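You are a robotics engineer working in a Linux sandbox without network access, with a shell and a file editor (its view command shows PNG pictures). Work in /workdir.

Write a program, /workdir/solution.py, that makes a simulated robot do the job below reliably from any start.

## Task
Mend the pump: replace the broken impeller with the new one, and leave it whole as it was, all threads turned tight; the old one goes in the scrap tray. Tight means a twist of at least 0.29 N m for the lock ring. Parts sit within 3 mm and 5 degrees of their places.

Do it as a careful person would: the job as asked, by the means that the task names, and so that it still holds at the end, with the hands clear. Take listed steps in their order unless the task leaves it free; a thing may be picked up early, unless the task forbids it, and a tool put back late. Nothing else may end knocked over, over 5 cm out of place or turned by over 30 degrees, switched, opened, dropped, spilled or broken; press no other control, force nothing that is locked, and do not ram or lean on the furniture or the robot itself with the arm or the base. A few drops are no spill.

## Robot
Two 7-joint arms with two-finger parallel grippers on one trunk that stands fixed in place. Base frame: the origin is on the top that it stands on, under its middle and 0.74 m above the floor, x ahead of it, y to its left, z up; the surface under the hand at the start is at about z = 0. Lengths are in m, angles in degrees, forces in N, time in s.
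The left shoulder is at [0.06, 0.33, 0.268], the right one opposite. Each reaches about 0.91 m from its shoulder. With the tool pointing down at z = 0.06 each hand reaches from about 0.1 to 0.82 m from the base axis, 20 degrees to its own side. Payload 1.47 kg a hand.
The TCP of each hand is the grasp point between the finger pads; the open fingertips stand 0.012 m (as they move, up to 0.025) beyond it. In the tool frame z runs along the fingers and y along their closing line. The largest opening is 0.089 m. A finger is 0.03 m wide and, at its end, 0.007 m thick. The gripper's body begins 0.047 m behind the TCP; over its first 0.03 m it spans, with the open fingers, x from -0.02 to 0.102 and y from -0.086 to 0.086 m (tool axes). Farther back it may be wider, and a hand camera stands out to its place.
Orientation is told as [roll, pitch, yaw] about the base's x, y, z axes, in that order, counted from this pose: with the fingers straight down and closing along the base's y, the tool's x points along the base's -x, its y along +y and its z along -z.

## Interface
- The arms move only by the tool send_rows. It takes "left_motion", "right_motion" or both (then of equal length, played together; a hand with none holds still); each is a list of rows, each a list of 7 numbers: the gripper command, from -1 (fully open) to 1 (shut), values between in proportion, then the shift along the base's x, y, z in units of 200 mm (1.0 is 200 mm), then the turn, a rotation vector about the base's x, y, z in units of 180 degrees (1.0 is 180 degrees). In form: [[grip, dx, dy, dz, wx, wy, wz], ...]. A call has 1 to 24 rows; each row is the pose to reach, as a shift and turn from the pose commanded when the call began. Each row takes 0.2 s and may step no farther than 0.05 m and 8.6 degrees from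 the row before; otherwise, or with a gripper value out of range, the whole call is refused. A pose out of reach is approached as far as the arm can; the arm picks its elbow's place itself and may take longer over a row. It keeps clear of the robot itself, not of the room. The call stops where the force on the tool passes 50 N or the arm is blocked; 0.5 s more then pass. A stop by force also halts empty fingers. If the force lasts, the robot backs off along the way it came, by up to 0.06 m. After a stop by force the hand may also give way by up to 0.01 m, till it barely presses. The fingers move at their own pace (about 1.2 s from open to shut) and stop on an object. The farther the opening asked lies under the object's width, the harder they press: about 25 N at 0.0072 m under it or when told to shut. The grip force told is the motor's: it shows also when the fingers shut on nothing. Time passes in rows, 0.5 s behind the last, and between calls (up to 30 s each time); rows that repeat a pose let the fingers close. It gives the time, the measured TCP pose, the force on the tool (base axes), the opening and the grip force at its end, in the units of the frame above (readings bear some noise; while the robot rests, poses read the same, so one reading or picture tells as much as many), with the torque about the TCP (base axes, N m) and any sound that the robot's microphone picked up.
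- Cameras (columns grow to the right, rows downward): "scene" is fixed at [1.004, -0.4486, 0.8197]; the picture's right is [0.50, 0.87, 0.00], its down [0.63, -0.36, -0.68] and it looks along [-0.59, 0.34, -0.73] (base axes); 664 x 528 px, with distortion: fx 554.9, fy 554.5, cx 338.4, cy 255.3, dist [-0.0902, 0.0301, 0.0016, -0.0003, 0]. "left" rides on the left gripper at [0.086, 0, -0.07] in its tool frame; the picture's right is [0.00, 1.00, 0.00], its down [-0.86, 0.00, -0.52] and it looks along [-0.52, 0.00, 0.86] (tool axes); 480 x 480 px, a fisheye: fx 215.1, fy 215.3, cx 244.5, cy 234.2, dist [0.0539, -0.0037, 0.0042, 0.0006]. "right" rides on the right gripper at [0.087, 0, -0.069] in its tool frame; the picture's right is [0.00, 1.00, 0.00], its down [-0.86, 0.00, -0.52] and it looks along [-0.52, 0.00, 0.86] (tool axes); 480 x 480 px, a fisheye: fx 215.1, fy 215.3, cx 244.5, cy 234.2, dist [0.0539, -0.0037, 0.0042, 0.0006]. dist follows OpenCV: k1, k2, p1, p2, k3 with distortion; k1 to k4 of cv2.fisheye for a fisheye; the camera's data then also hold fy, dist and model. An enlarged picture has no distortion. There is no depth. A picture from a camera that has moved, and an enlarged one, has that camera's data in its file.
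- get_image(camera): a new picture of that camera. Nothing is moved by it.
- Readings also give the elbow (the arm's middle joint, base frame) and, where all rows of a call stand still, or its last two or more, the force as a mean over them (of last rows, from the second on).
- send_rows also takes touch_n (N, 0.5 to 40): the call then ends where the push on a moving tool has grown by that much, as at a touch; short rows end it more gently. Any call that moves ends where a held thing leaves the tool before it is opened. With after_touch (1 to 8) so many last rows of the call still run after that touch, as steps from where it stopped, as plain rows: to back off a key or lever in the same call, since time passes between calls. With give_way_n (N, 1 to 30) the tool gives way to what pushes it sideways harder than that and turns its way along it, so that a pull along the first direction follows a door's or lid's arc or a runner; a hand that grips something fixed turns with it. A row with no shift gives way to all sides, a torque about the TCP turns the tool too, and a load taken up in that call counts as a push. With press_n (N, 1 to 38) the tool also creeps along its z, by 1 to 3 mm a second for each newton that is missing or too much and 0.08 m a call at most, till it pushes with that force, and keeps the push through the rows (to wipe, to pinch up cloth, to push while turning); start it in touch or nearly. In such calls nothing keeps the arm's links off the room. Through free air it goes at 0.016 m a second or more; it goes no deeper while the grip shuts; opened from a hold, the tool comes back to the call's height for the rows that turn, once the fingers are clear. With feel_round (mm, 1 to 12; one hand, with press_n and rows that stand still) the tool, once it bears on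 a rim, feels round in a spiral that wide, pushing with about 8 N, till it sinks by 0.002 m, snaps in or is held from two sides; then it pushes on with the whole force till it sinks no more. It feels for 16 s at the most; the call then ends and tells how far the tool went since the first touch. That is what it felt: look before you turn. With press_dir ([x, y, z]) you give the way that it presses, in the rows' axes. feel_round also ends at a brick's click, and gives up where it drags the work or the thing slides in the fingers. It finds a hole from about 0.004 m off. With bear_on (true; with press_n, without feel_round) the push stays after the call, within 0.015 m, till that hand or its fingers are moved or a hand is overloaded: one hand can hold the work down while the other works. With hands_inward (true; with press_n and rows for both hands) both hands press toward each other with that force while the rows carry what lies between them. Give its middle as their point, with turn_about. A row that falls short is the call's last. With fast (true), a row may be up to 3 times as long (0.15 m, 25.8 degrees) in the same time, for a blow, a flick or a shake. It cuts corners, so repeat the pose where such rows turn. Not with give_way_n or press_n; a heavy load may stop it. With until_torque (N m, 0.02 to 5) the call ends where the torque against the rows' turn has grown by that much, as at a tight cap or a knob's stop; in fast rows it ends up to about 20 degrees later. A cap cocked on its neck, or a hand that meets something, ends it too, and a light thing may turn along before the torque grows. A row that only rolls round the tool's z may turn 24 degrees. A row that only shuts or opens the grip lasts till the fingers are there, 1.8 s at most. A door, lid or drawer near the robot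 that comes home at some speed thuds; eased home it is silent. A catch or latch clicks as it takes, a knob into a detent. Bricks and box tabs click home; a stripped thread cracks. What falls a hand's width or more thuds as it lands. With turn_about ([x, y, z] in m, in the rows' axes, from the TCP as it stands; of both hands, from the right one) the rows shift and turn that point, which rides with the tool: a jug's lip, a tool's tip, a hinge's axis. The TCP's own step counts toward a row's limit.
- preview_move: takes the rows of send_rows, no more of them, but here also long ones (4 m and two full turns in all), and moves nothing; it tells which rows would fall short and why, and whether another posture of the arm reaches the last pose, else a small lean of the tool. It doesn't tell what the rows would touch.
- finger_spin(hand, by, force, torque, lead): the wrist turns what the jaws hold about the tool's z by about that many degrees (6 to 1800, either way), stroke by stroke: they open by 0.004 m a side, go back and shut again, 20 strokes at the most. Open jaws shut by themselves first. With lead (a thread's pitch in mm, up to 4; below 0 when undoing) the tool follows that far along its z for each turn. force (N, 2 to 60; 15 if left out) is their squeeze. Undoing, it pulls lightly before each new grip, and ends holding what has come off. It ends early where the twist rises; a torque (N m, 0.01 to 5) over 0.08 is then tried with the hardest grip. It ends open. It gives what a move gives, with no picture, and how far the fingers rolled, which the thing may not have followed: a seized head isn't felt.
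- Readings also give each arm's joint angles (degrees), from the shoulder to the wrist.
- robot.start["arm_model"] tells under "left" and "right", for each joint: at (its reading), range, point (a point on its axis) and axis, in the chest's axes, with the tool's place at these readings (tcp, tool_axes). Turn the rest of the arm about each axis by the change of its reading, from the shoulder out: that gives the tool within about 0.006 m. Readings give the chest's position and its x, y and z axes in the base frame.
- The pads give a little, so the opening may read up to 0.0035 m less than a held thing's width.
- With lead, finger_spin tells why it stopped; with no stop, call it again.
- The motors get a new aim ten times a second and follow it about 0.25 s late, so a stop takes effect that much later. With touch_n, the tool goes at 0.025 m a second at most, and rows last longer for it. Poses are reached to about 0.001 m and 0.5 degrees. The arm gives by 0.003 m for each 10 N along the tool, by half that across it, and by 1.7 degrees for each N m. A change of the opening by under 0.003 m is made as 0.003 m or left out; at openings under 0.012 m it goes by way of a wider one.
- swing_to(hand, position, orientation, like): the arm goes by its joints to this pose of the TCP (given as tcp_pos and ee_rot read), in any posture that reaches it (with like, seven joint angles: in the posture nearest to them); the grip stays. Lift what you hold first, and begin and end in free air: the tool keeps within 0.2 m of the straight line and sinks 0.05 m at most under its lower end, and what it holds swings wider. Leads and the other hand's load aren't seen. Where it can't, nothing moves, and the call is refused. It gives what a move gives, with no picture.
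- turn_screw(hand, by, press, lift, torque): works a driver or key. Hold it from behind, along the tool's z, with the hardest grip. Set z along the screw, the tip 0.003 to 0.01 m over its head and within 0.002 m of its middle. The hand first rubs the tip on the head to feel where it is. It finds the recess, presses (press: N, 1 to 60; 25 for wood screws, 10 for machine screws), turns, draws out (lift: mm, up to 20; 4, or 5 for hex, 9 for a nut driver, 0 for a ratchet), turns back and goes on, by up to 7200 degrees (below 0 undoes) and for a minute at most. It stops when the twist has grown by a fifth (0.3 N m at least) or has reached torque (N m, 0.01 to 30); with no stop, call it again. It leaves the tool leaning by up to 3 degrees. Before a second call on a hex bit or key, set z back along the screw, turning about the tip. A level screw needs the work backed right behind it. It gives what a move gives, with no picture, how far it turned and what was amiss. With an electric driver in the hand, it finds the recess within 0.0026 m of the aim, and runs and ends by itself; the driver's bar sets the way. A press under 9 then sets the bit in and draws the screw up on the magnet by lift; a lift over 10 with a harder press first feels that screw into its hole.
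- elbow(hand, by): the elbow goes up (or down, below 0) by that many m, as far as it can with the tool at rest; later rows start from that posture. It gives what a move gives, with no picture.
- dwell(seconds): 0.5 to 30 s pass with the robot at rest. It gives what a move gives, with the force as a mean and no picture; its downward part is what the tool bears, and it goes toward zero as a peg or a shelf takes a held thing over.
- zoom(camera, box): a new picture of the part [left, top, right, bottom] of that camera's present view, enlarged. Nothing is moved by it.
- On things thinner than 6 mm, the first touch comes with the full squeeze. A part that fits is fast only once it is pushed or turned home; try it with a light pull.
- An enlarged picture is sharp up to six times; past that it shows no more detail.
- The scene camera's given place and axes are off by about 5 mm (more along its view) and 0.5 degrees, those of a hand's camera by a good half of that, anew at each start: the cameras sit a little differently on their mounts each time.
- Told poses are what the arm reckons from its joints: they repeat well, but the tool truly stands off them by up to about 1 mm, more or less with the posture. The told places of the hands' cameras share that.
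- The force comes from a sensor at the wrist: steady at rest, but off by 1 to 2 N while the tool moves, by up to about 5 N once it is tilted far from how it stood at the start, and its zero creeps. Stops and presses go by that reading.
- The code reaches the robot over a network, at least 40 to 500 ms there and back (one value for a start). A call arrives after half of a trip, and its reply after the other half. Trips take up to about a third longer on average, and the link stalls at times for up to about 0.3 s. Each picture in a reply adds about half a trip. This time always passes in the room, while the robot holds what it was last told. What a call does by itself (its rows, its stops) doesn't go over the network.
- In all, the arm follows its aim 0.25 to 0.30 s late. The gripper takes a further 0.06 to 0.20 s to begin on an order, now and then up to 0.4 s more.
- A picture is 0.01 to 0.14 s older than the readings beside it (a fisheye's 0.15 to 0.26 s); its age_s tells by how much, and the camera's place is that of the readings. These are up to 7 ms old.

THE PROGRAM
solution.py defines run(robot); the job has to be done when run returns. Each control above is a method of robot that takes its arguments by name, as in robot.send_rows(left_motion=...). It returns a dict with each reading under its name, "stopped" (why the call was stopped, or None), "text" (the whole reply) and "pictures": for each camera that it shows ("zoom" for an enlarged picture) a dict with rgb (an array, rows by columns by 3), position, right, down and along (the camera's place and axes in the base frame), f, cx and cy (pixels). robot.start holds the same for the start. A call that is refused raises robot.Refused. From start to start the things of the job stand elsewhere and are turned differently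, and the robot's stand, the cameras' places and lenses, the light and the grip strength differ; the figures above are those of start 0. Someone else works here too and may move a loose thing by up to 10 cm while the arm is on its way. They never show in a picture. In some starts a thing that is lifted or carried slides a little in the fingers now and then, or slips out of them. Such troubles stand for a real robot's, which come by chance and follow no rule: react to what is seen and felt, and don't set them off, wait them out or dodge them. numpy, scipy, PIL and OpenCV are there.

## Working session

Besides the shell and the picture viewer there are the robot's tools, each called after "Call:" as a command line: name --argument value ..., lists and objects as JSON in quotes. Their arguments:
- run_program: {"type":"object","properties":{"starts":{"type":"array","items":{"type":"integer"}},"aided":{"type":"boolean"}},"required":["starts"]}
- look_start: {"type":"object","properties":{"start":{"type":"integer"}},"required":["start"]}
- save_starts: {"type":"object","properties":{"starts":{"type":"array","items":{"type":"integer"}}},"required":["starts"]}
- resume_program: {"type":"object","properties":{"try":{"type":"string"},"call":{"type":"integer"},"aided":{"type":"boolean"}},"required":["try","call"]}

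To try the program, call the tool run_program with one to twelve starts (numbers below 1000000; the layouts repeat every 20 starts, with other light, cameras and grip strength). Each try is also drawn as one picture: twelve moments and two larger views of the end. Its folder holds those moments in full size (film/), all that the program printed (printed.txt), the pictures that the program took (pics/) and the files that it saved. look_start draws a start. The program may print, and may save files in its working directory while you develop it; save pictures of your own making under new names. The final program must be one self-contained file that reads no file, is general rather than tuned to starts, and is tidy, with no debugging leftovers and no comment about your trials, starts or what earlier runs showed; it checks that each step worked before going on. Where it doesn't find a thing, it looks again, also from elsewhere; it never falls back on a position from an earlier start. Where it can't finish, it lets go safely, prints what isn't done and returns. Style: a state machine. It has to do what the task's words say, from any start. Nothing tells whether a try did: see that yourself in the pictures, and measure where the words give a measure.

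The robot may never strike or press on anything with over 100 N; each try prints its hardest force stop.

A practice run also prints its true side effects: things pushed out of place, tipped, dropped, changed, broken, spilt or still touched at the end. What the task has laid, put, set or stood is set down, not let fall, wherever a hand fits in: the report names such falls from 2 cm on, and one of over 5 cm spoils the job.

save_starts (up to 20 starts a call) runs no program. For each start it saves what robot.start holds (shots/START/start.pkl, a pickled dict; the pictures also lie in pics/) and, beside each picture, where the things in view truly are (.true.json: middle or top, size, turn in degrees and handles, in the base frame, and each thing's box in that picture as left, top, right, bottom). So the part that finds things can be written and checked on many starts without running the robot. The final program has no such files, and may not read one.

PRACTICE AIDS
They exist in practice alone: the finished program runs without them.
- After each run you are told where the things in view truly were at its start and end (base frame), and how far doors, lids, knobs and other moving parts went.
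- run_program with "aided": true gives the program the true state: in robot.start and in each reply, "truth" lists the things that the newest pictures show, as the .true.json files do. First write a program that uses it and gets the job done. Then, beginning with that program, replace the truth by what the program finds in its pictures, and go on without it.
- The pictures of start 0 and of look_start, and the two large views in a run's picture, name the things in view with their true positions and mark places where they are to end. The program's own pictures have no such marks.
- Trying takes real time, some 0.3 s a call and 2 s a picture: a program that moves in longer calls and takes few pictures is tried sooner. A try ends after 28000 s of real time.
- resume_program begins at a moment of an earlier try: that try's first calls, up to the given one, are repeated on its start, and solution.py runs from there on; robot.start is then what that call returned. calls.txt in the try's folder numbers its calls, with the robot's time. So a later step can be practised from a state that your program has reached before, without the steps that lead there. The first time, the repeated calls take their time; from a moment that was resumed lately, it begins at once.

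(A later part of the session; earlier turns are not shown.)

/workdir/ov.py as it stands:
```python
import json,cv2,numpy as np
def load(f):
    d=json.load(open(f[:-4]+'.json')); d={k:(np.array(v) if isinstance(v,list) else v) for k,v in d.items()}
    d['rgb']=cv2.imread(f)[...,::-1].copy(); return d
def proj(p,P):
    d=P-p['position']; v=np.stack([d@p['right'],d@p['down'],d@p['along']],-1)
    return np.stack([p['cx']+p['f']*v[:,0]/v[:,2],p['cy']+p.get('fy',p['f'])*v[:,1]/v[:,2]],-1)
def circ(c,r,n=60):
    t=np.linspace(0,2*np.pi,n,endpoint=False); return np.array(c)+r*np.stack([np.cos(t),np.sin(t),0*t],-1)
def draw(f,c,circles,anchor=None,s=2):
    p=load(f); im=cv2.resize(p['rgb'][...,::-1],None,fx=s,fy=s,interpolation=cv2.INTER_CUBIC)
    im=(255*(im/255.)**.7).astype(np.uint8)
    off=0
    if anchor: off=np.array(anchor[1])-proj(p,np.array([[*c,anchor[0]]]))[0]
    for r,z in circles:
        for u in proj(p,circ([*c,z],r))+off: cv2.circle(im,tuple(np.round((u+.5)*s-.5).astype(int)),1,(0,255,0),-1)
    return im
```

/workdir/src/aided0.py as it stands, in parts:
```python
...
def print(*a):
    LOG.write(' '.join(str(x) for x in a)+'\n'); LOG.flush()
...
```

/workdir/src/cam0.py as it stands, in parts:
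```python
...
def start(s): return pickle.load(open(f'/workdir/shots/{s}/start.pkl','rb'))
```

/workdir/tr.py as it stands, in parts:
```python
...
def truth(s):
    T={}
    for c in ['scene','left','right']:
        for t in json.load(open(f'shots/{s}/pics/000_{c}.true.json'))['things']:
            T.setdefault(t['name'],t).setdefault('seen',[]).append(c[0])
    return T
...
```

```bash
cd /workdir && cat src/aided0.py && cat tr.py mont.py && cat /tmp/c.py
```

```text
class Stop(Exception): pass
LOG=open('log.txt','w')
def print(*a):
    LOG.write(' '.join(str(x) for x in a)+'\n'); LOG.flush()
def run(robot):
    try: run2(robot)
    except Stop as e: print('STOP',e); robot.get_image(camera='left'); robot.get_image(camera='right'); robot.get_image(camera='scene')
def run2(robot):
    rig=Rig(robot); T={}
    def tru(name):
        for t in rig.reading['truth']:
            if t['name'] in T and np.linalg.norm(np.subtract(T[t['name']].get('centre',0),t.get('centre',0)))>.004 and t['name'] in('new impeller','scrap tray','impeller holder','leaflet') and t['name']!=held[0]: print('   MOVED',rig.reading['t'],t['name'],T[t['name']]['centre'],t['centre'])
            T[t['name']]=t
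        return T.get(name)
    held=[None]
    c=np.array(tru('lock ring')['centre'][:2]); pyaw=tru('lock ring')['yaw']
    tray=np.array(tru('pump scrap')['top'][:2])
    side='left' if c[1]>=0 else 'right'
    a=rig.arms[side]; b=rig.arms['right' if side=='left' else 'left']
    def log(tag):
        s=''
        if held[0]:
            t=tru(held[0]); s=f"inhand {np.round(a.rot.T@(np.array(t['centre'])-a.pos)*1000,0)} tilt {t['tilt']}"
        else: tru('x')
        print(f"{tag:12s} t{rig.reading['t']} z{a.pos[2]} err{np.round((a.pos-a.aim[0])*1000,1)} {np.round(turn_of(a.rot@a.aim[1].T),1)} F{a.read('wrist_force')} gap{a.gap} j7 {a.read('joint angles')[6]} {s}")
    def park(b):
        p=at(b.pos,max(b.pos[2],.38)); b.go(p,tool_frame(b.yaw_for(p,b.sense*30))); print('park',b.read('elbow'),b.read('joint angles'))
        p=at([.33,b.shoulder[1]*.8],.42)
        b.go(p,tool_frame(b.yaw_for(p,b.sense*30))); print('park',b.read('elbow'),b.read('joint angles'))
    park(b)
    def go(p,yaw=None,lean=0,**k):
        r=a.go(p,None if yaw is None else tool_frame(yaw,lean),**k)
        if r and ('left the tool' in r or 'reach' in r): log('LOST'); rig.note(robot.dwell(seconds=2)); log('after'); print(tru(held[0])); raise Stop(r)
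        return r
    tw0=a.sense*120*np.sign(a.read('joint angles')[6])
    go(at(c,.33),a.yaw_for(c,tw0)); lo,hi=a.yaw_for(c,-130),a.yaw_for(c,130)
    go(at(c,.2),lo); robot.get_image(camera=side); a.fingers(.075); z=.103; go(at(c,z)); log('ring')
    for k in range(8):
        a.fingers(0); z+=.002*260/360; go(at(c,z),hi); z0=a.pos[2]
        a.play([(at(c,z+.003),a.aim[1])]*4)
        if a.pos[2]-z0>.002: break
        a.fingers(.072); go(at(c,z),lo)
    print('strokes',k+1); held[0]='lock ring'; log('off')
    Rp=turn(UP*pyaw)[:2,:2]
    def spot(taken):
        best=None
        for u in np.arange(-.2,.21,.01):
            for v in np.arange(-.15,.03,.01):
                p=c+Rp@[u,v]; d=np.linalg.norm(p-a.shoulder)
                if not .24<d<.65 or p[0]<.14: continue
                cl=min([np.linalg.norm(p-c)-.07,np.linalg.norm(p-tray)-.09]+[np.linalg.norm(p-q)-.04 for q in taken]+[np.linalg.norm(p-T[n]['centre'][:2])-r for n,r in(('new impeller',.02),('impeller holder',.055)) if n in T])
                s=min(cl,.07)-.05*np.linalg.norm(p-c)
                if best is None or s>best[0]: best=(s,p)
        return best[1]
    def chk(tag):
        t=tru(held[0])
        if 'size' not in t: return
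        o=a.rot.T@(np.array(t['centre'])-a.pos)*1000
        if off[0] is not None and (np.linalg.norm(o-off[0])>2 or t['tilt']>2): print('   SLID',held[0],tag,rig.reading['t'],a.pos,np.round(o-off[0]),t['tilt'],a.read('finger_force')); off[0]=o
        if off[0] is None: off[0]=o
    off=[None]
    def lift():
        off[0]=None; chk('0'); z=a.aim[0][2]
        go(at(a.aim[0],z+.02),step=.005); chk('2cm'); go(at(a.aim[0],z+.06),step=.01); chk('6cm'); go(at(a.aim[0],.2),step=.02); chk('top')
    def put(p,z,w,lean=0):
        y=a.yaw_for(p,0); lift(); go(at(p,.2),y,lean,step=.02); chk('carried'); go(at(p,z+.025),step=.015); chk('low'); r=go(at(p,z-.006),step=.003,touch_n=3); log('touch'); a.fingers(w); held[0]=None; go(at(p,.2))
    def get(name,z,w,lean=0):
        a.fingers(w)
        for i in range(3):
            p=np.array(tru(name)['centre'][:2]); y=a.yaw_for(p,0); ok=True
            for h in (.2,z+.11,z+.08,z+.06,z+.04,z+.02,z):
                if h>.2: continue
                go(at(p,h),y,lean)
                if np.linalg.norm(p-tru(name)['centre'][:2])>.003:
                    print('   SHIFTED',name,'tcp above grasp',round(h-z,3),p,tru(name)['centre'],tru(name)['tilt']); ok=False; go(at(p,.2)); break
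            if ok: break
        a.fingers(0); held[0]=name; log('grip')
    s1=spot([]); put(s1,.023,.075)
    get('pump cover',.131,.045); s2=spot([s1]); put(s2,.046,.045)
    robot.get_image(camera=side); T.setdefault('broken impeller',{'centre':[*c,.075],'tilt':0})
    far=np.linalg.norm(tray-a.shoulder); lean=-22 if far>.72 else 0
    get('broken impeller',.118+(.002 if lean else 0),.03,lean)
    d=(tray-a.shoulder)/far; tp=tray+(-.04*d if far>.6 else .03*d if far<.25 else 0)
    put(tp,.084,.03,lean)
    p=np.array(tru('new impeller')['centre'][:2])
    
    get('new impeller',.072+tru('new impeller')['foot_top_z'][0],.03); put(c,.123,.03); print(tru('new impeller'))
    get('pump cover',.046,.045); put(c,.131,.045); print(tru('pump cover'))
    get('lock ring',.024,.075); lift(); go(at(c,.2),hi,step=.02); chk('carried'); go(at(c,.125),step=.015); chk('low'); go(at(c,.104),step=.002,touch_n=4); log('touch')
    for k in range(8):
        r=a.go(a.aim[0],tool_frame(lo),turn_step=20 if k<4 else 3,press_n=4,until_torque=.2); log('turn'); print(a.read('wrist_torque'))
        if r or k==1: break
        z=a.pos[2]; a.fingers(.072); go(at(c,z),hi); a.fingers(0)
    held[0]=None; a.fingers(.075); go(at(c,.3)); print(tru('lock ring'))
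import json
def truth(s):
    T={}
    for c in ['scene','left','right']:
        for t in json.load(open(f'shots/{s}/pics/000_{c}.true.json'))['things']:
            T.setdefault(t['name'],t).setdefault('seen',[]).append(c[0])
    return T
if __name__=='__main__':
    import pickle
    for s in range(20):
        T=truth(s)
        d=pickle.load(open(f'shots/{s}/start.pkl','rb'))
        o=f'{s:2d} '
        for n in ['lock ring','new impeller','impeller holder','scrap tray','leaflet']:
            t=T.get(n)
            o+= f"{n[:3]} {t['centre'][0]:.3f},{t['centre'][1]:+.3f},z{t['foot_top_z'][0]:.3f} {t['yaw']:+4.0f} {''.join(t['seen']):3s}| " if t else f'{n} --- |'
        print(o, set(T)-{'lock ring','new impeller','impeller holder','scrap tray','leaflet','pump cover','pump scrap','broken impeller'} or '')
    for s in range(20):
        d=pickle.load(open(f'shots/{s}/start.pkl','rb'))
        print(s,d['left_tcp_pos'],d['left_ee_rot'],d['right_tcp_pos'],d['right_ee_rot'],d['chest position'],d['pictures']['scene']['position'])
import cv2,numpy as np,sys,os
def mont(ims,out='view/a.png',cols=3,W=440,labels=None):
    L=[]
    for k,i in enumerate(ims):
        lab=labels[k] if labels else ''
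        if isinstance(i,str): lab=lab or os.path.basename(i)[:-4]; i=cv2.imread(i)
        s=W/max(i.shape[:2]); i=cv2.resize(i,None,fx=s,fy=s,interpolation=cv2.INTER_AREA if s<1 else cv2.INTER_CUBIC)
        i=cv2.copyMakeBorder(i,0,max(0,W-i.shape[0]),0,max(0,W-i.shape[1]),0)[:W,:W].copy()
        cv2.putText(i,lab,(3,14),0,.45,(0,255,0),1); L.append(i)
    while len(L)%cols: L.append(L[0]*0)
    cv2.imwrite(out,np.vstack([np.hstack(L[i:i+cols]) for i in range(0,len(L),cols)]))
if __name__=='__main__':
    a=sys.argv[1:]; cols=3;W=440
    if a[0].isdigit(): cols=int(a[0]);W=int(a[1]);a=a[2:]
    mont(a,cols=cols,W=W)
import sys; sys.path.insert(0,'src')
from cam0 import *
from tr import truth
import collections
S=collections.defaultdict(list)
def samp(p,P):
    u,v=project(p,np.array(P,float)); u=np.round(u).astype(int); v=np.round(v).astype(int)
    ok=(u>0)&(v>0)&(u<p['rgb'].shape[1])&(v<p['rgb'].shape[0]); return p['rgb'][v[ok],u[ok]].astype(float)
for s in range(20):
    T=truth(s); c=np.array(T['lock ring']['centre'])
    for cam in ['left','right']:
        p=start(s)['pictures'][cam]; p['rgb']=cv2.GaussianBlur(p['rgb'],(0,0),.8)
        g=np.stack(np.meshgrid(np.arange(.15,.6,.01),np.arange(-.35,.35,.01),[0]),-1).reshape(-1,3)
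        tb=samp(p,g); m=np.median(tb,0)
        for i in range(4):
            L=np.log(tb+8)-np.log(m+8); k=(abs(L[:,0]-L[:,1])<.08)&(abs(L[:,2]-L[:,:2].mean(1))<.1)&(abs(L.mean(1))<.5); m=np.median(tb[k],0)
        def add(n,x):
            if len(x): L=np.log(x+8)-np.log(m+8); S[n].append(np.median(np.stack([L.mean(1),L[:,0]-L[:,1],L[:,2]-L[:,:2].mean(1)],-1),0))
        S['tablergb'].append(m); L=np.log(tb[k]+8)-np.log(m+8); S['tablesd'].append([L.mean(1).std(),(L[:,0]-L[:,1]).std(),(L[:,2]-L[:,:2].mean(1)).std()])
        t=np.linspace(0,6.28,20); C=np.stack([np.cos(t),np.sin(t),0*t],-1)
        add('ring',samp(p,c+[0,0,.01]+.021*C)); add('cover',samp(p,c+[0,0,.04]+.008*C))
        add('new',samp(p,np.array(T['new impeller']['centre'])+[0,0,.005]+.007*C))
        add('tray',samp(p,np.array(T['pump scrap']['top'])+.02*C))
        if 'impeller holder' in T: add('holder',samp(p,np.array(T['impeller holder']['centre'])+[0,0,.009]+.008*C))
        if 'leaflet' in T: add('leaf',samp(p,np.array(T['leaflet']['centre'])+.05*C*[1,1,0]))
np.set_printoptions(precision=2,suppress=True)
for n,v in S.items(): print(n,*np.percentile(v,[0,10,50,90,100],axis=0).T)
from ov import load
m=None
for f,pts in [('102',[(230,270),(250,220),(190,180),(250,300),(30,400)]),('120',[(245,100),(215,160),(245,200),(50,250)]),('074',[(245,150),(250,230),(190,310),(245,310),(60,400)]),('060',[(245,60),(245,110),(245,185),(245,300)])]:
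    im=cv2.blur(load(f'runs/007_start3/pics/{f}_zoom.png')['rgb'],(5,5)).astype(float); m=im[pts[-1][1],pts[-1][0]]
    L=np.log(np.array([im[y,x] for x,y in pts[:-1]])+8)-np.log(m+8); print(f,m,np.stack([L.mean(1),L[:,0]-L[:,1],L[:,2]-L[:,:2].mean(1)],-1).round(2).tolist())
```

```bash
cd /workdir && sed -i "1s/.*/import sys; sys.path.insert(0,'src'); sys.path.insert(0,'.')/" /tmp/c.py && python3 /tmp/c.py; python3 tr.py | head -20
```

```text
tablergb [116.  139.5 160.  180.6 196. ] [101.  128.7 138.  159.2 182. ] [ 74.   99.8 110.5 127.2 156. ]
tablesd [0.06 0.07 0.08 0.09 0.1 ] [0.01 0.01 0.01 0.01 0.01] [0.01 0.01 0.02 0.02 0.03]
ring [-0.45 -0.42 -0.32 -0.26 -0.25] [-0.    0.09  0.13  0.14  0.17] [-1.48 -1.38 -1.02 -0.52 -0.03]
cover [-1.05 -0.93 -0.7  -0.42  0.05] [-0.66 -0.51 -0.35 -0.17 -0.06] [0.16 0.62 0.95 1.1  1.24]
new [-0.23 -0.13  0.03  0.08  0.17] [-0.05 -0.04 -0.02  0.01  0.02] [0.06 0.08 0.13 0.17 0.19]
tray [-0.67 -0.65 -0.61 -0.53 -0.49] [1.06 1.13 1.21 1.26 1.3 ] [-0.59 -0.55 -0.52 -0.48 -0.47]
holder [-0.44 -0.41 -0.38 -0.34 -0.24] [-0.1  -0.09 -0.08 -0.07 -0.04] [0.23 0.27 0.28 0.3  0.3 ]
leaf [-1.11 -0.18  0.27  0.34  0.38] [-0.03 -0.02 -0.01  0.01  0.02] [0.14 0.15 0.16 0.18 0.2 ]
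102 [54. 50. 41.] [[0.49, 0.29, -0.48], [-0.04, 0.31, -0.63], [-0.35, 0.25, -0.31], [0.51, 0.28, -0.48]]
120 [147. 137. 105.] [[-0.77, -0.01, 0.15], [-0.92, 0.28, -0.38], [-0.82, 0.29, -0.44]]
074 [149. 137. 107.] [[-0.81, -0.72, 1.25], [-0.67, -0.58, 1.07], [-0.43, -0.56, 1.11], [-1.69, -0.44, 1.12]]
060 [171. 158. 126.] [[-0.56, 0.23, -1.69], [-0.61, 0.17, -1.49], [-1.33, 0.27, -0.86]]
 0 loc 0.550,-0.075,z0.079   +0 slr| new 0.673,-0.264,z0.000  -25 slr| imp 0.623,-0.220,z0.000  -15 slr| scr 0.280,-0.075,z0.000   +0 slr| lea 0.534,+0.170,z0.000   +4 slr|  
 1 loc 0.450,+0.075,z0.079 -180 slr| new 0.380,-0.030,z0.000  +90 slr| imp 0.260,+0.110,z0.000 -180 slr| scrap tray --- |lea 0.590,-0.211,z0.000 +173 slr|  
 2 loc 0.275,+0.050,z0.079  -90 slr| new 0.153,-0.068,z0.000  +30 slr| impeller holder --- |scr 0.275,+0.320,z0.000  -90 slr| lea 0.607,+0.079,z0.000 -101 slr|  
 3 loc 0.275,+0.150,z0.079  -90 slr| new 0.340,+0.059,z0.000  +92 slr| imp 0.240,-0.040,z0.000  -90 slr| scr 0.275,+0.420,z0.000  -90 slr| lea 0.540,+0.147,z0.000  -75 slr|  
 4 loc 0.225,+0.000,z0.079  -90 slr| new 0.121,-0.143,z0.000 +158 slr| imp 0.190,-0.190,z0.000  -90 slr| scr 0.225,+0.270,z0.000  -90 slr| lea 0.539,+0.013,z0.000 -108 slr|  
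 5 loc 0.275,+0.100,z0.079  -90 slr| new 0.218,-0.072,z0.000 +117 slr| imp 0.262,-0.070,z0.000 -124 slr| scr 0.275,+0.370,z0.000  -90 slr| lea 0.488,+0.224,z0.000  -89 slr|  
 6 loc 0.550,-0.075,z0.079   +0 slr| new 0.661,-0.285,z0.000   +0 slr| impeller holder --- |scr 0.280,-0.075,z0.000   +0 slr| leaflet --- | 
 7 loc 0.550,+0.075,z0.079 +180 slr| new 0.486,+0.115,z0.004 +131 slr| imp 0.360,+0.110,z0.000 +180 slr| scrap tray --- |lea 0.667,-0.222,z0.000 -175 slr|  
 8 loc 0.275,+0.100,z0.079  -90 slr| new 0.387,+0.033,z0.000  -13 slr| imp 0.240,-0.090,z0.000  -90 slr| scr 0.275,+0.370,z0.000  -90 slr| leaflet --- | 
 9 loc 0.550,-0.075,z0.079   +0 slr| new 0.439,-0.040,z0.000 -122 slr| impeller holder --- |scr 0.280,-0.075,z0.000   +0 slr| lea 0.677,+0.205,z0.000  -14 slr|  
10 loc 0.275,+0.100,z0.079  -90 slr| new 0.148,+0.019,z0.000 -154 slr| imp 0.240,-0.090,z0.000  -90 slr| scr 0.275,+0.370,z0.000  -90 slr| lea 0.504,-0.019,z0.000  -96 slr|  
11 loc 0.225,+0.050,z0.079  -90 slr| new 0.195,-0.051,z0.000 +154 slr| imp 0.190,-0.140,z0.000  -90 slr| scr 0.225,+0.320,z0.000  -90 slr| lea 0.543,+0.108,z0.000  -89 slr|  
12 loc 0.550,-0.075,z0.079   +0 slr| new 0.660,+0.002,z0.000 -161 slr| impeller holder --- |scr 0.280,-0.075,z0.000   +0 slr| lea 0.513,+0.177,z0.000  +12 slr|  
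13 loc 0.225,+0.050,z0.079  -90 slr| new 0.315,+0.131,z0.000  +42 slr| impeller holder --- |scr 0.225,+0.320,z0.000  -90 slr| lea 0.591,+0.115,z0.000  -84 slr|  
14 loc 0.225,+0.000,z0.079  -90 slr| new 0.134,+0.055,z0.000 +168 slr| imp 0.190,-0.190,z0.000  -90 slr| scr 0.225,+0.270,z0.000  -90 slr| lea 0.567,+0.065,z0.000 -102 slr|  
15 loc 0.225,+0.000,z0.079  -90 slr| new 0.092,+0.018,z0.000   -5 slr| imp 0.190,-0.190,z0.000  -90 slr| scr 0.225,+0.270,z0.000  -90 slr| lea 0.586,+0.038,z0.000  -94 slr|  
16 loc 0.450,+0.075,z0.079 +180 slr| new 0.427,+0.241,z0.000  -45 slr| imp 0.371,+0.210,z0.000 -147 slr| scrap tray --- |lea 0.478,-0.282,z0.000 -163 slr|  
17 loc 0.225,+0.050,z0.079  -90 slr| new 0.079,-0.176,z0.000 -106 slr| imp 0.190,-0.140,z0.000  -90 slr| scr 0.225,+0.320,z0.000  -90 slr| lea 0.594,+0.104,z0.000  -95 slr|  
18 loc 0.275,+0.100,z0.079  -90 slr| new 0.151,-0.056,z0.000 -148 slr| imp 0.240,-0.090,z0.000  -90 slr| scrap tray --- |lea 0.577,+0.070,z0.000 -102 slr|  
19 loc 0.275,+0.050,z0.079  -90 slr| new 0.313,+0.146,z0.000   +0 slr| imp 0.240,-0.140,z0.000  -90 slr| scr 0.275,+0.320,z0.000  -90 slr| lea 0.644,+0.108,z0.000  -81 slr|  
```

```bash
cd /workdir && python3 mont.py 4 400 runs/007_start3/pics/{060,074,089,102,120,129}_zoom.png runs/003_start3/pics/006_zoom.png runs/010_start0/pics/089_right.png shots/0/pics/000_{left,right,scene}.png shots/13/pics/000_scene.png
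```

```text
(no output)
```

View /workdir/view/a.png

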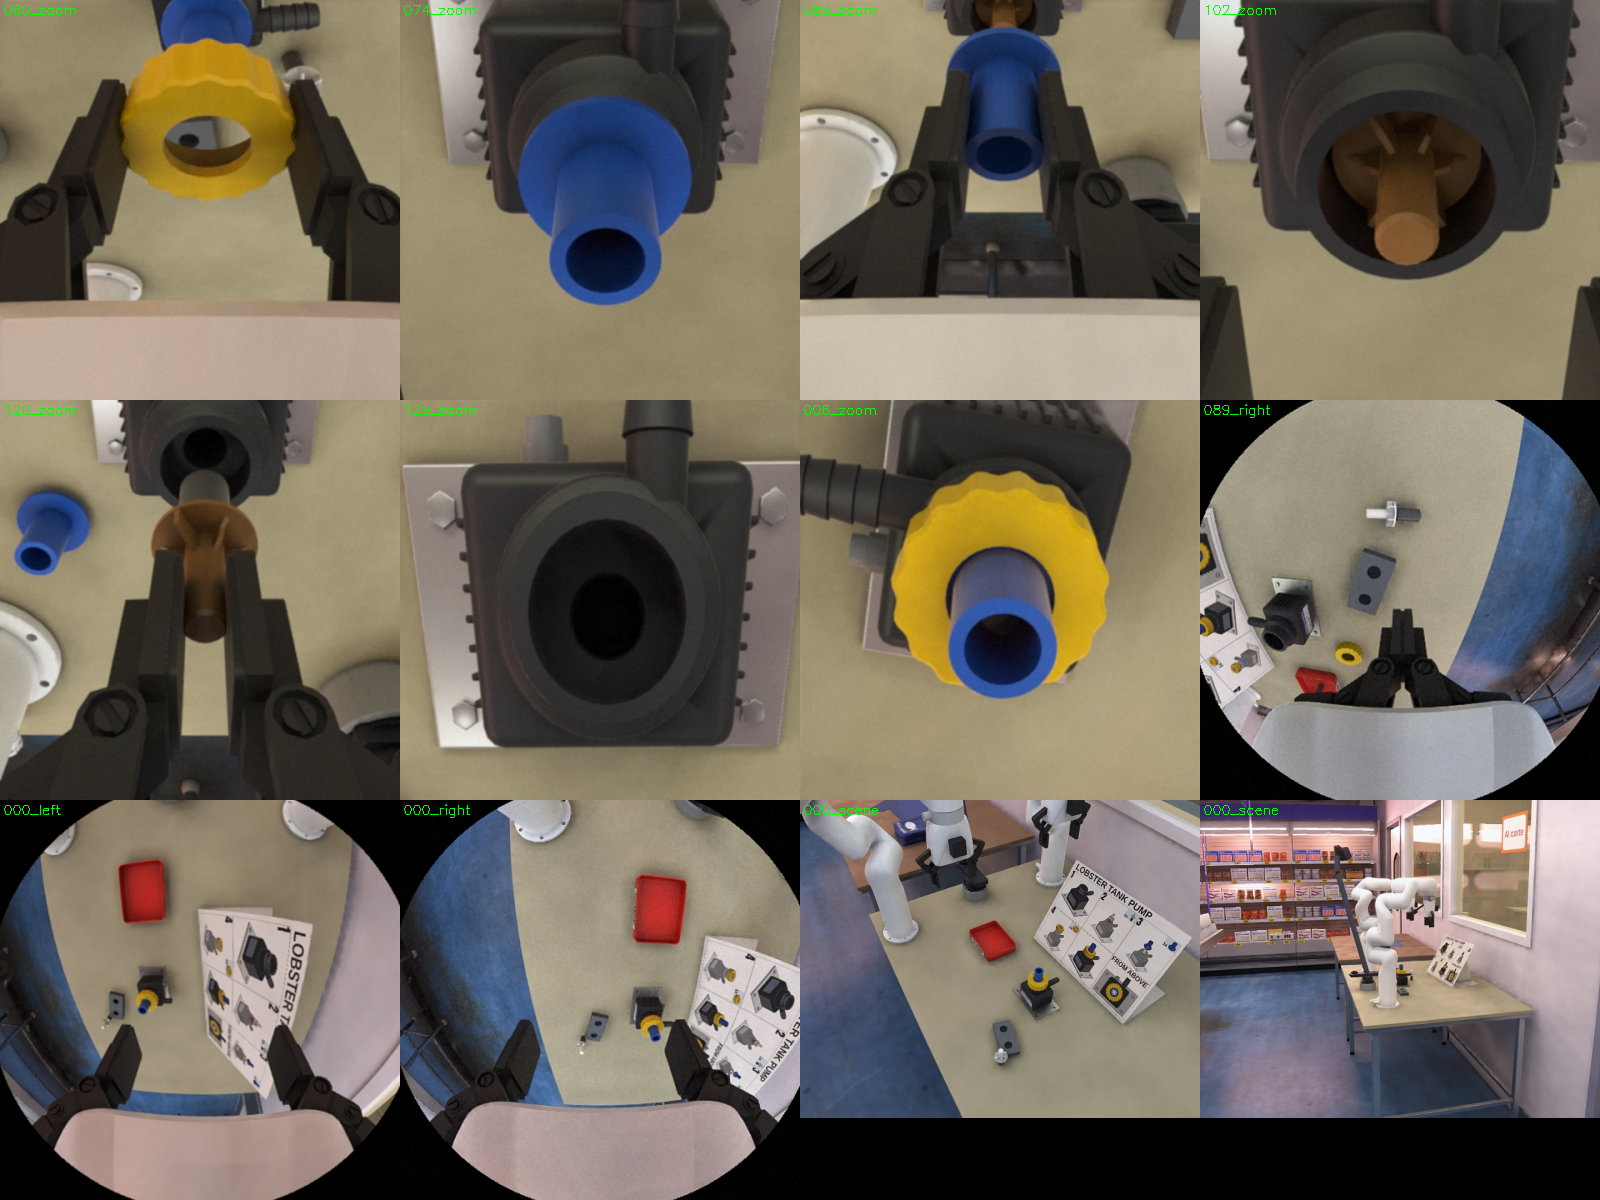

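```bash
cd /workdir && ls runs/007_start3/pics | head -20; cat runs/007_start3/pics/060_zoom.json; echo; cat ov.py; ls runs/007_start3; python3 - <<'E'
import pickle
d=pickle.load(open('shots/0/start.pkl','rb'))
p=d['pictures']['left']; print({k:(v if k!='rgb' else v.shape) for k,v in p.items()})
print(d.keys())
E
```

```text
058_scene.json
058_scene.png
059_left.json
059_left.png
060_zoom.json
060_zoom.png
073_left.json
073_left.png
074_zoom.json
074_zoom.png
075_zoom.json
075_zoom.png
087_zoom.json
087_zoom.png
088_left.json
088_left.png
089_zoom.json
089_zoom.png
101_left.json
101_left.png
{"position": [0.2853, 0.2361, 0.2428], "right": [0.9939, -0.1108, 0.0027], "down": [-0.0961, -0.8485, 0.5205], "along": [-0.0555, -0.5176, -0.8538], "f": 403.5, "cx": 247.0, "cy": 48.8, "age_s": 0.188}
import json,cv2,numpy as np
def load(f):
    d=json.load(open(f[:-4]+'.json')); d={k:(np.array(v) if isinstance(v,list) else v) for k,v in d.items()}
    d['rgb']=cv2.imread(f)[...,::-1].copy(); return d
def proj(p,P):
    d=P-p['position']; v=np.stack([d@p['right'],d@p['down'],d@p['along']],-1)
    return np.stack([p['cx']+p['f']*v[:,0]/v[:,2],p['cy']+p.get('fy',p['f'])*v[:,1]/v[:,2]],-1)
def circ(c,r,n=60):
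    t=np.linspace(0,2*np.pi,n,endpoint=False); return np.array(c)+r*np.stack([np.cos(t),np.sin(t),0*t],-1)
def draw(f,c,circles,anchor=None,s=2):
    p=load(f); im=cv2.resize(p['rgb'][...,::-1],None,fx=s,fy=s,interpolation=cv2.INTER_CUBIC)
    im=(255*(im/255.)**.7).astype(np.uint8)
    off=0
    if anchor: off=np.array(anchor[1])-proj(p,np.array([[*c,anchor[0]]]))[0]
    for r,z in circles:
        for u in proj(p,circ([*c,z],r))+off: cv2.circle(im,tuple(np.round((u+.5)*s-.5).astype(int)),1,(0,255,0),-1)
    return im
calls.txt
film
film.png
pics
printed.txt
solution.py
{'position': array([0.2971, 0.0779, 0.4735]), 'right': array([-1.2e-03,  1.0e+00, -4.0e-04]), 'down': array([0.8562, 0.0013, 0.5165]), 'along': array([ 5.165e-01,  2.000e-04, -8.562e-01]), 'f': 215.1, 'cx': 244.5, 'cy': 234.2, 'fy': 215.3, 'dist': array([ 0.0539, -0.0037,  0.0042,  0.0006]), 'model': 'fisheye', 'age_s': 0.184, 'rgb': (480, 480, 3)}
dict_keys(['stopped', 'text', 't', 'left_tcp_pos', 'left_ee_rot', 'left_wrist_force', 'left_wrist_torque', 'left_finger_gap', 'left_finger_force', 'left_joint angles', 'left_elbow', 'right_tcp_pos', 'right_ee_rot', 'right_wrist_force', 'right_wrist_torque', 'right_finger_gap', 'right_finger_force', 'right_joint angles', 'right_elbow', 'chest position', 'chest axes', 'pictures', 'arm_model'])
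```

```bash
cd /workdir && python3 - <<'E'
from tr import truth
T=truth(7)
for k,v in T.items(): print(v)
E
cat lib0.py | head -80
```

```text
{'name': 'new impeller', 'centre': [0.486, 0.115, 0.039], 'size': [0.033, 0.033, 0.069], 'yaw': 131.0, 'tilt': 0, 'foot_top_z': [0.004, 0.073], 'box': [359, 251, 375, 277], 'seen': ['s', 'l', 'r']}
{'name': 'pump cover', 'centre': [0.55, 0.075, 0.108], 'size': [0.046, 0.046, 0.046], 'yaw': 180.0, 'tilt': 0, 'foot_top_z': [0.085, 0.131], 'box': [330, 246, 345, 268], 'seen': ['s', 'l', 'r']}
{'name': 'lock ring', 'centre': [0.55, 0.075, 0.089], 'size': [0.058, 0.058, 0.02], 'yaw': 180.0, 'tilt': 0, 'foot_top_z': [0.079, 0.099], 'box': [322, 253, 353, 280], 'seen': ['s', 'l', 'r']}
{'name': 'pump scrap', 'top': [0.82, 0.075, 0.004], 'size': [0.136, 0.096], 'yaw': 180.0, 'seen': ['s', 'l', 'r']}
{'name': 'impeller holder', 'centre': [0.36, 0.11, 0.009], 'size': [0.1, 0.05, 0.018], 'yaw': 180.0, 'tilt': 0, 'foot_top_z': [0.0, 0.018], 'box': [365, 213, 400, 253], 'seen': ['s', 'l', 'r']}
{'name': 'leaflet', 'centre': [0.667, -0.222, 0.133], 'size': [0.42, 0.193, 0.265], 'yaw': -175.0, 'tilt': 0, 'foot_top_z': [0.0, 0.265], 'box': [45, 123, 266, 394], 'seen': ['s', 'l', 'r']}
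import numpy as np, cv2, math
from scipy.spatial.transform import Rotation as Rot
R0=np.diag([-1.,1,-1])
SH={'left':np.array([.06,.33]),'right':np.array([.06,-.33])}
def Rz(d): return Rot.from_euler('z',d,degrees=True).as_matrix()
def gcmd(w): return float(np.clip(1-2*w/0.089,-1,1))
class Arm:
    def __init__(s,robot,side):
        s.r=robot; s.side=side; s.last=robot.start; s.g=-1.
        if s.last[side+'_finger_force']>5: s.g=1.
    def upd(s,r):
        if s.side+'_tcp_pos' in r: s.last=r
        return r
    def get(s,k): return s.last[s.side+'_'+k]
    @property
    def p(s): return np.array(s.get('tcp_pos'))
    @property
    def R(s): return Rot.from_euler('xyz',s.get('ee_rot'),degrees=True).as_matrix()@R0
    @property
    def yaw(s): return s.get('ee_rot')[2]
    def az(s,p): d=np.array(p[:2])-SH[s.side]; return math.degrees(math.atan2(d[1],d[0]))
    def send(s,rows,**k):
        return s.upd(s.r.send_rows(**{s.side+'_motion':[[float(v) for v in r] for r in rows]},**k))
    def show(s,tag):
        print(f"{tag:14s} t{s.last['t']} p{s.get('tcp_pos')} r{s.get('ee_rot')} F{s.get('wrist_force')} T{s.get('wrist_torque')} gap{s.get('finger_gap')} ff{s.get('finger_force')} j7 {s.get('joint angles')[6]} stop={s.last['stopped']}",
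          [l for l in s.last['text'].split('\n') if not l.startswith(('left_','right_','chest','t:','left joints','right joints'))])
    def turn_to(s,yaw):
        j7=s.get('joint angles')[6]; sg=1 if s.side=='left' else -1
        d=(yaw-s.yaw+180)%360-180
        return min([d,d-360,d+360],key=lambda x:abs(j7+sg*x))
    def move(s,p,yaw=None,step=.03,trim=True,**k):
        p=np.array(p,float); p0=s.p; dy=0
        if yaw is not None:
            j7=s.get('joint angles')[6]; sg=1 if s.side=='left' else -1
            d=(yaw-s.yaw+180)%360-180; da=s.az(p)-s.az(p0)
            dy=min([d,d-360,d+360],key=lambda x:abs(j7+sg*(x-da)))
        n=max(1,math.ceil(np.linalg.norm(p-p0)/step),math.ceil(abs(dy)/8))
        done=0
        while done<n:
            m=min(23,n-done)
            rows=[[s.g,*((p-p0)*(i+1)/n/.2),0,0,dy*(i+1)/n/180] for i in range(m)]
            rows.append(rows[-1])
            r=s.send(rows,**k); done+=m
            if r['stopped']: return r
        if trim and not k:
            Rt=Rz(s.yaw if yaw is None else yaw)@R0
            e=p-s.p; w=Rot.from_matrix(Rt@s.R.T).as_rotvec(degrees=True)
            if (np.linalg.norm(e)>.0003 or np.linalg.norm(w)>.2) and np.linalg.norm(e)<.02 and np.linalg.norm(w)<8:
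                r=s.send([[s.g,*(e/.2),*(w/180)]]*2)
        return r
    def rel(s,d,n=1,dyaw=0,**k):
        return s.send([[s.g,*(np.array(d)*(i+1)/n/.2),0,0,dyaw*(i+1)/n/180] for i in range(n)],**k)
    def grip(s,w):
        s.g=gcmd(w); return s.send([[s.g,0,0,0,0,0,0]]*2)
def tru(r,name):
    for t in r['truth']:
        if t['name']==name: return t
def zoom_at(robot,cam,P,half,pic=None):
    pic=pic or robot.get_image(camera=cam)['pictures'][cam]
    d=np.array(P)-pic['position']; v=np.array([d@pic['right'],d@pic['down'],d@pic['along']])
    K=np.array([[pic['f'],0,pic['cx']],[0,pic['fy'],pic['cy']],[0,0,1]])
    if pic['model']=='fisheye': u=cv2.fisheye.projectPoints(v.reshape(1,1,3),np.zeros(3),np.zeros(3),K,np.array(pic['dist']))[0].ravel()
    else: u=cv2.projectPoints(v.reshape(1,1,3),np.zeros(3),np.zeros(3),K,np.array(pic['dist']))[0].ravel()
    h=half*pic['f']/np.linalg.norm(d)
    return robot.zoom(camera=cam,box=[int(u[0]-h),int(u[1]-h),int(u[0]+h),int(u[1]+h)])
```

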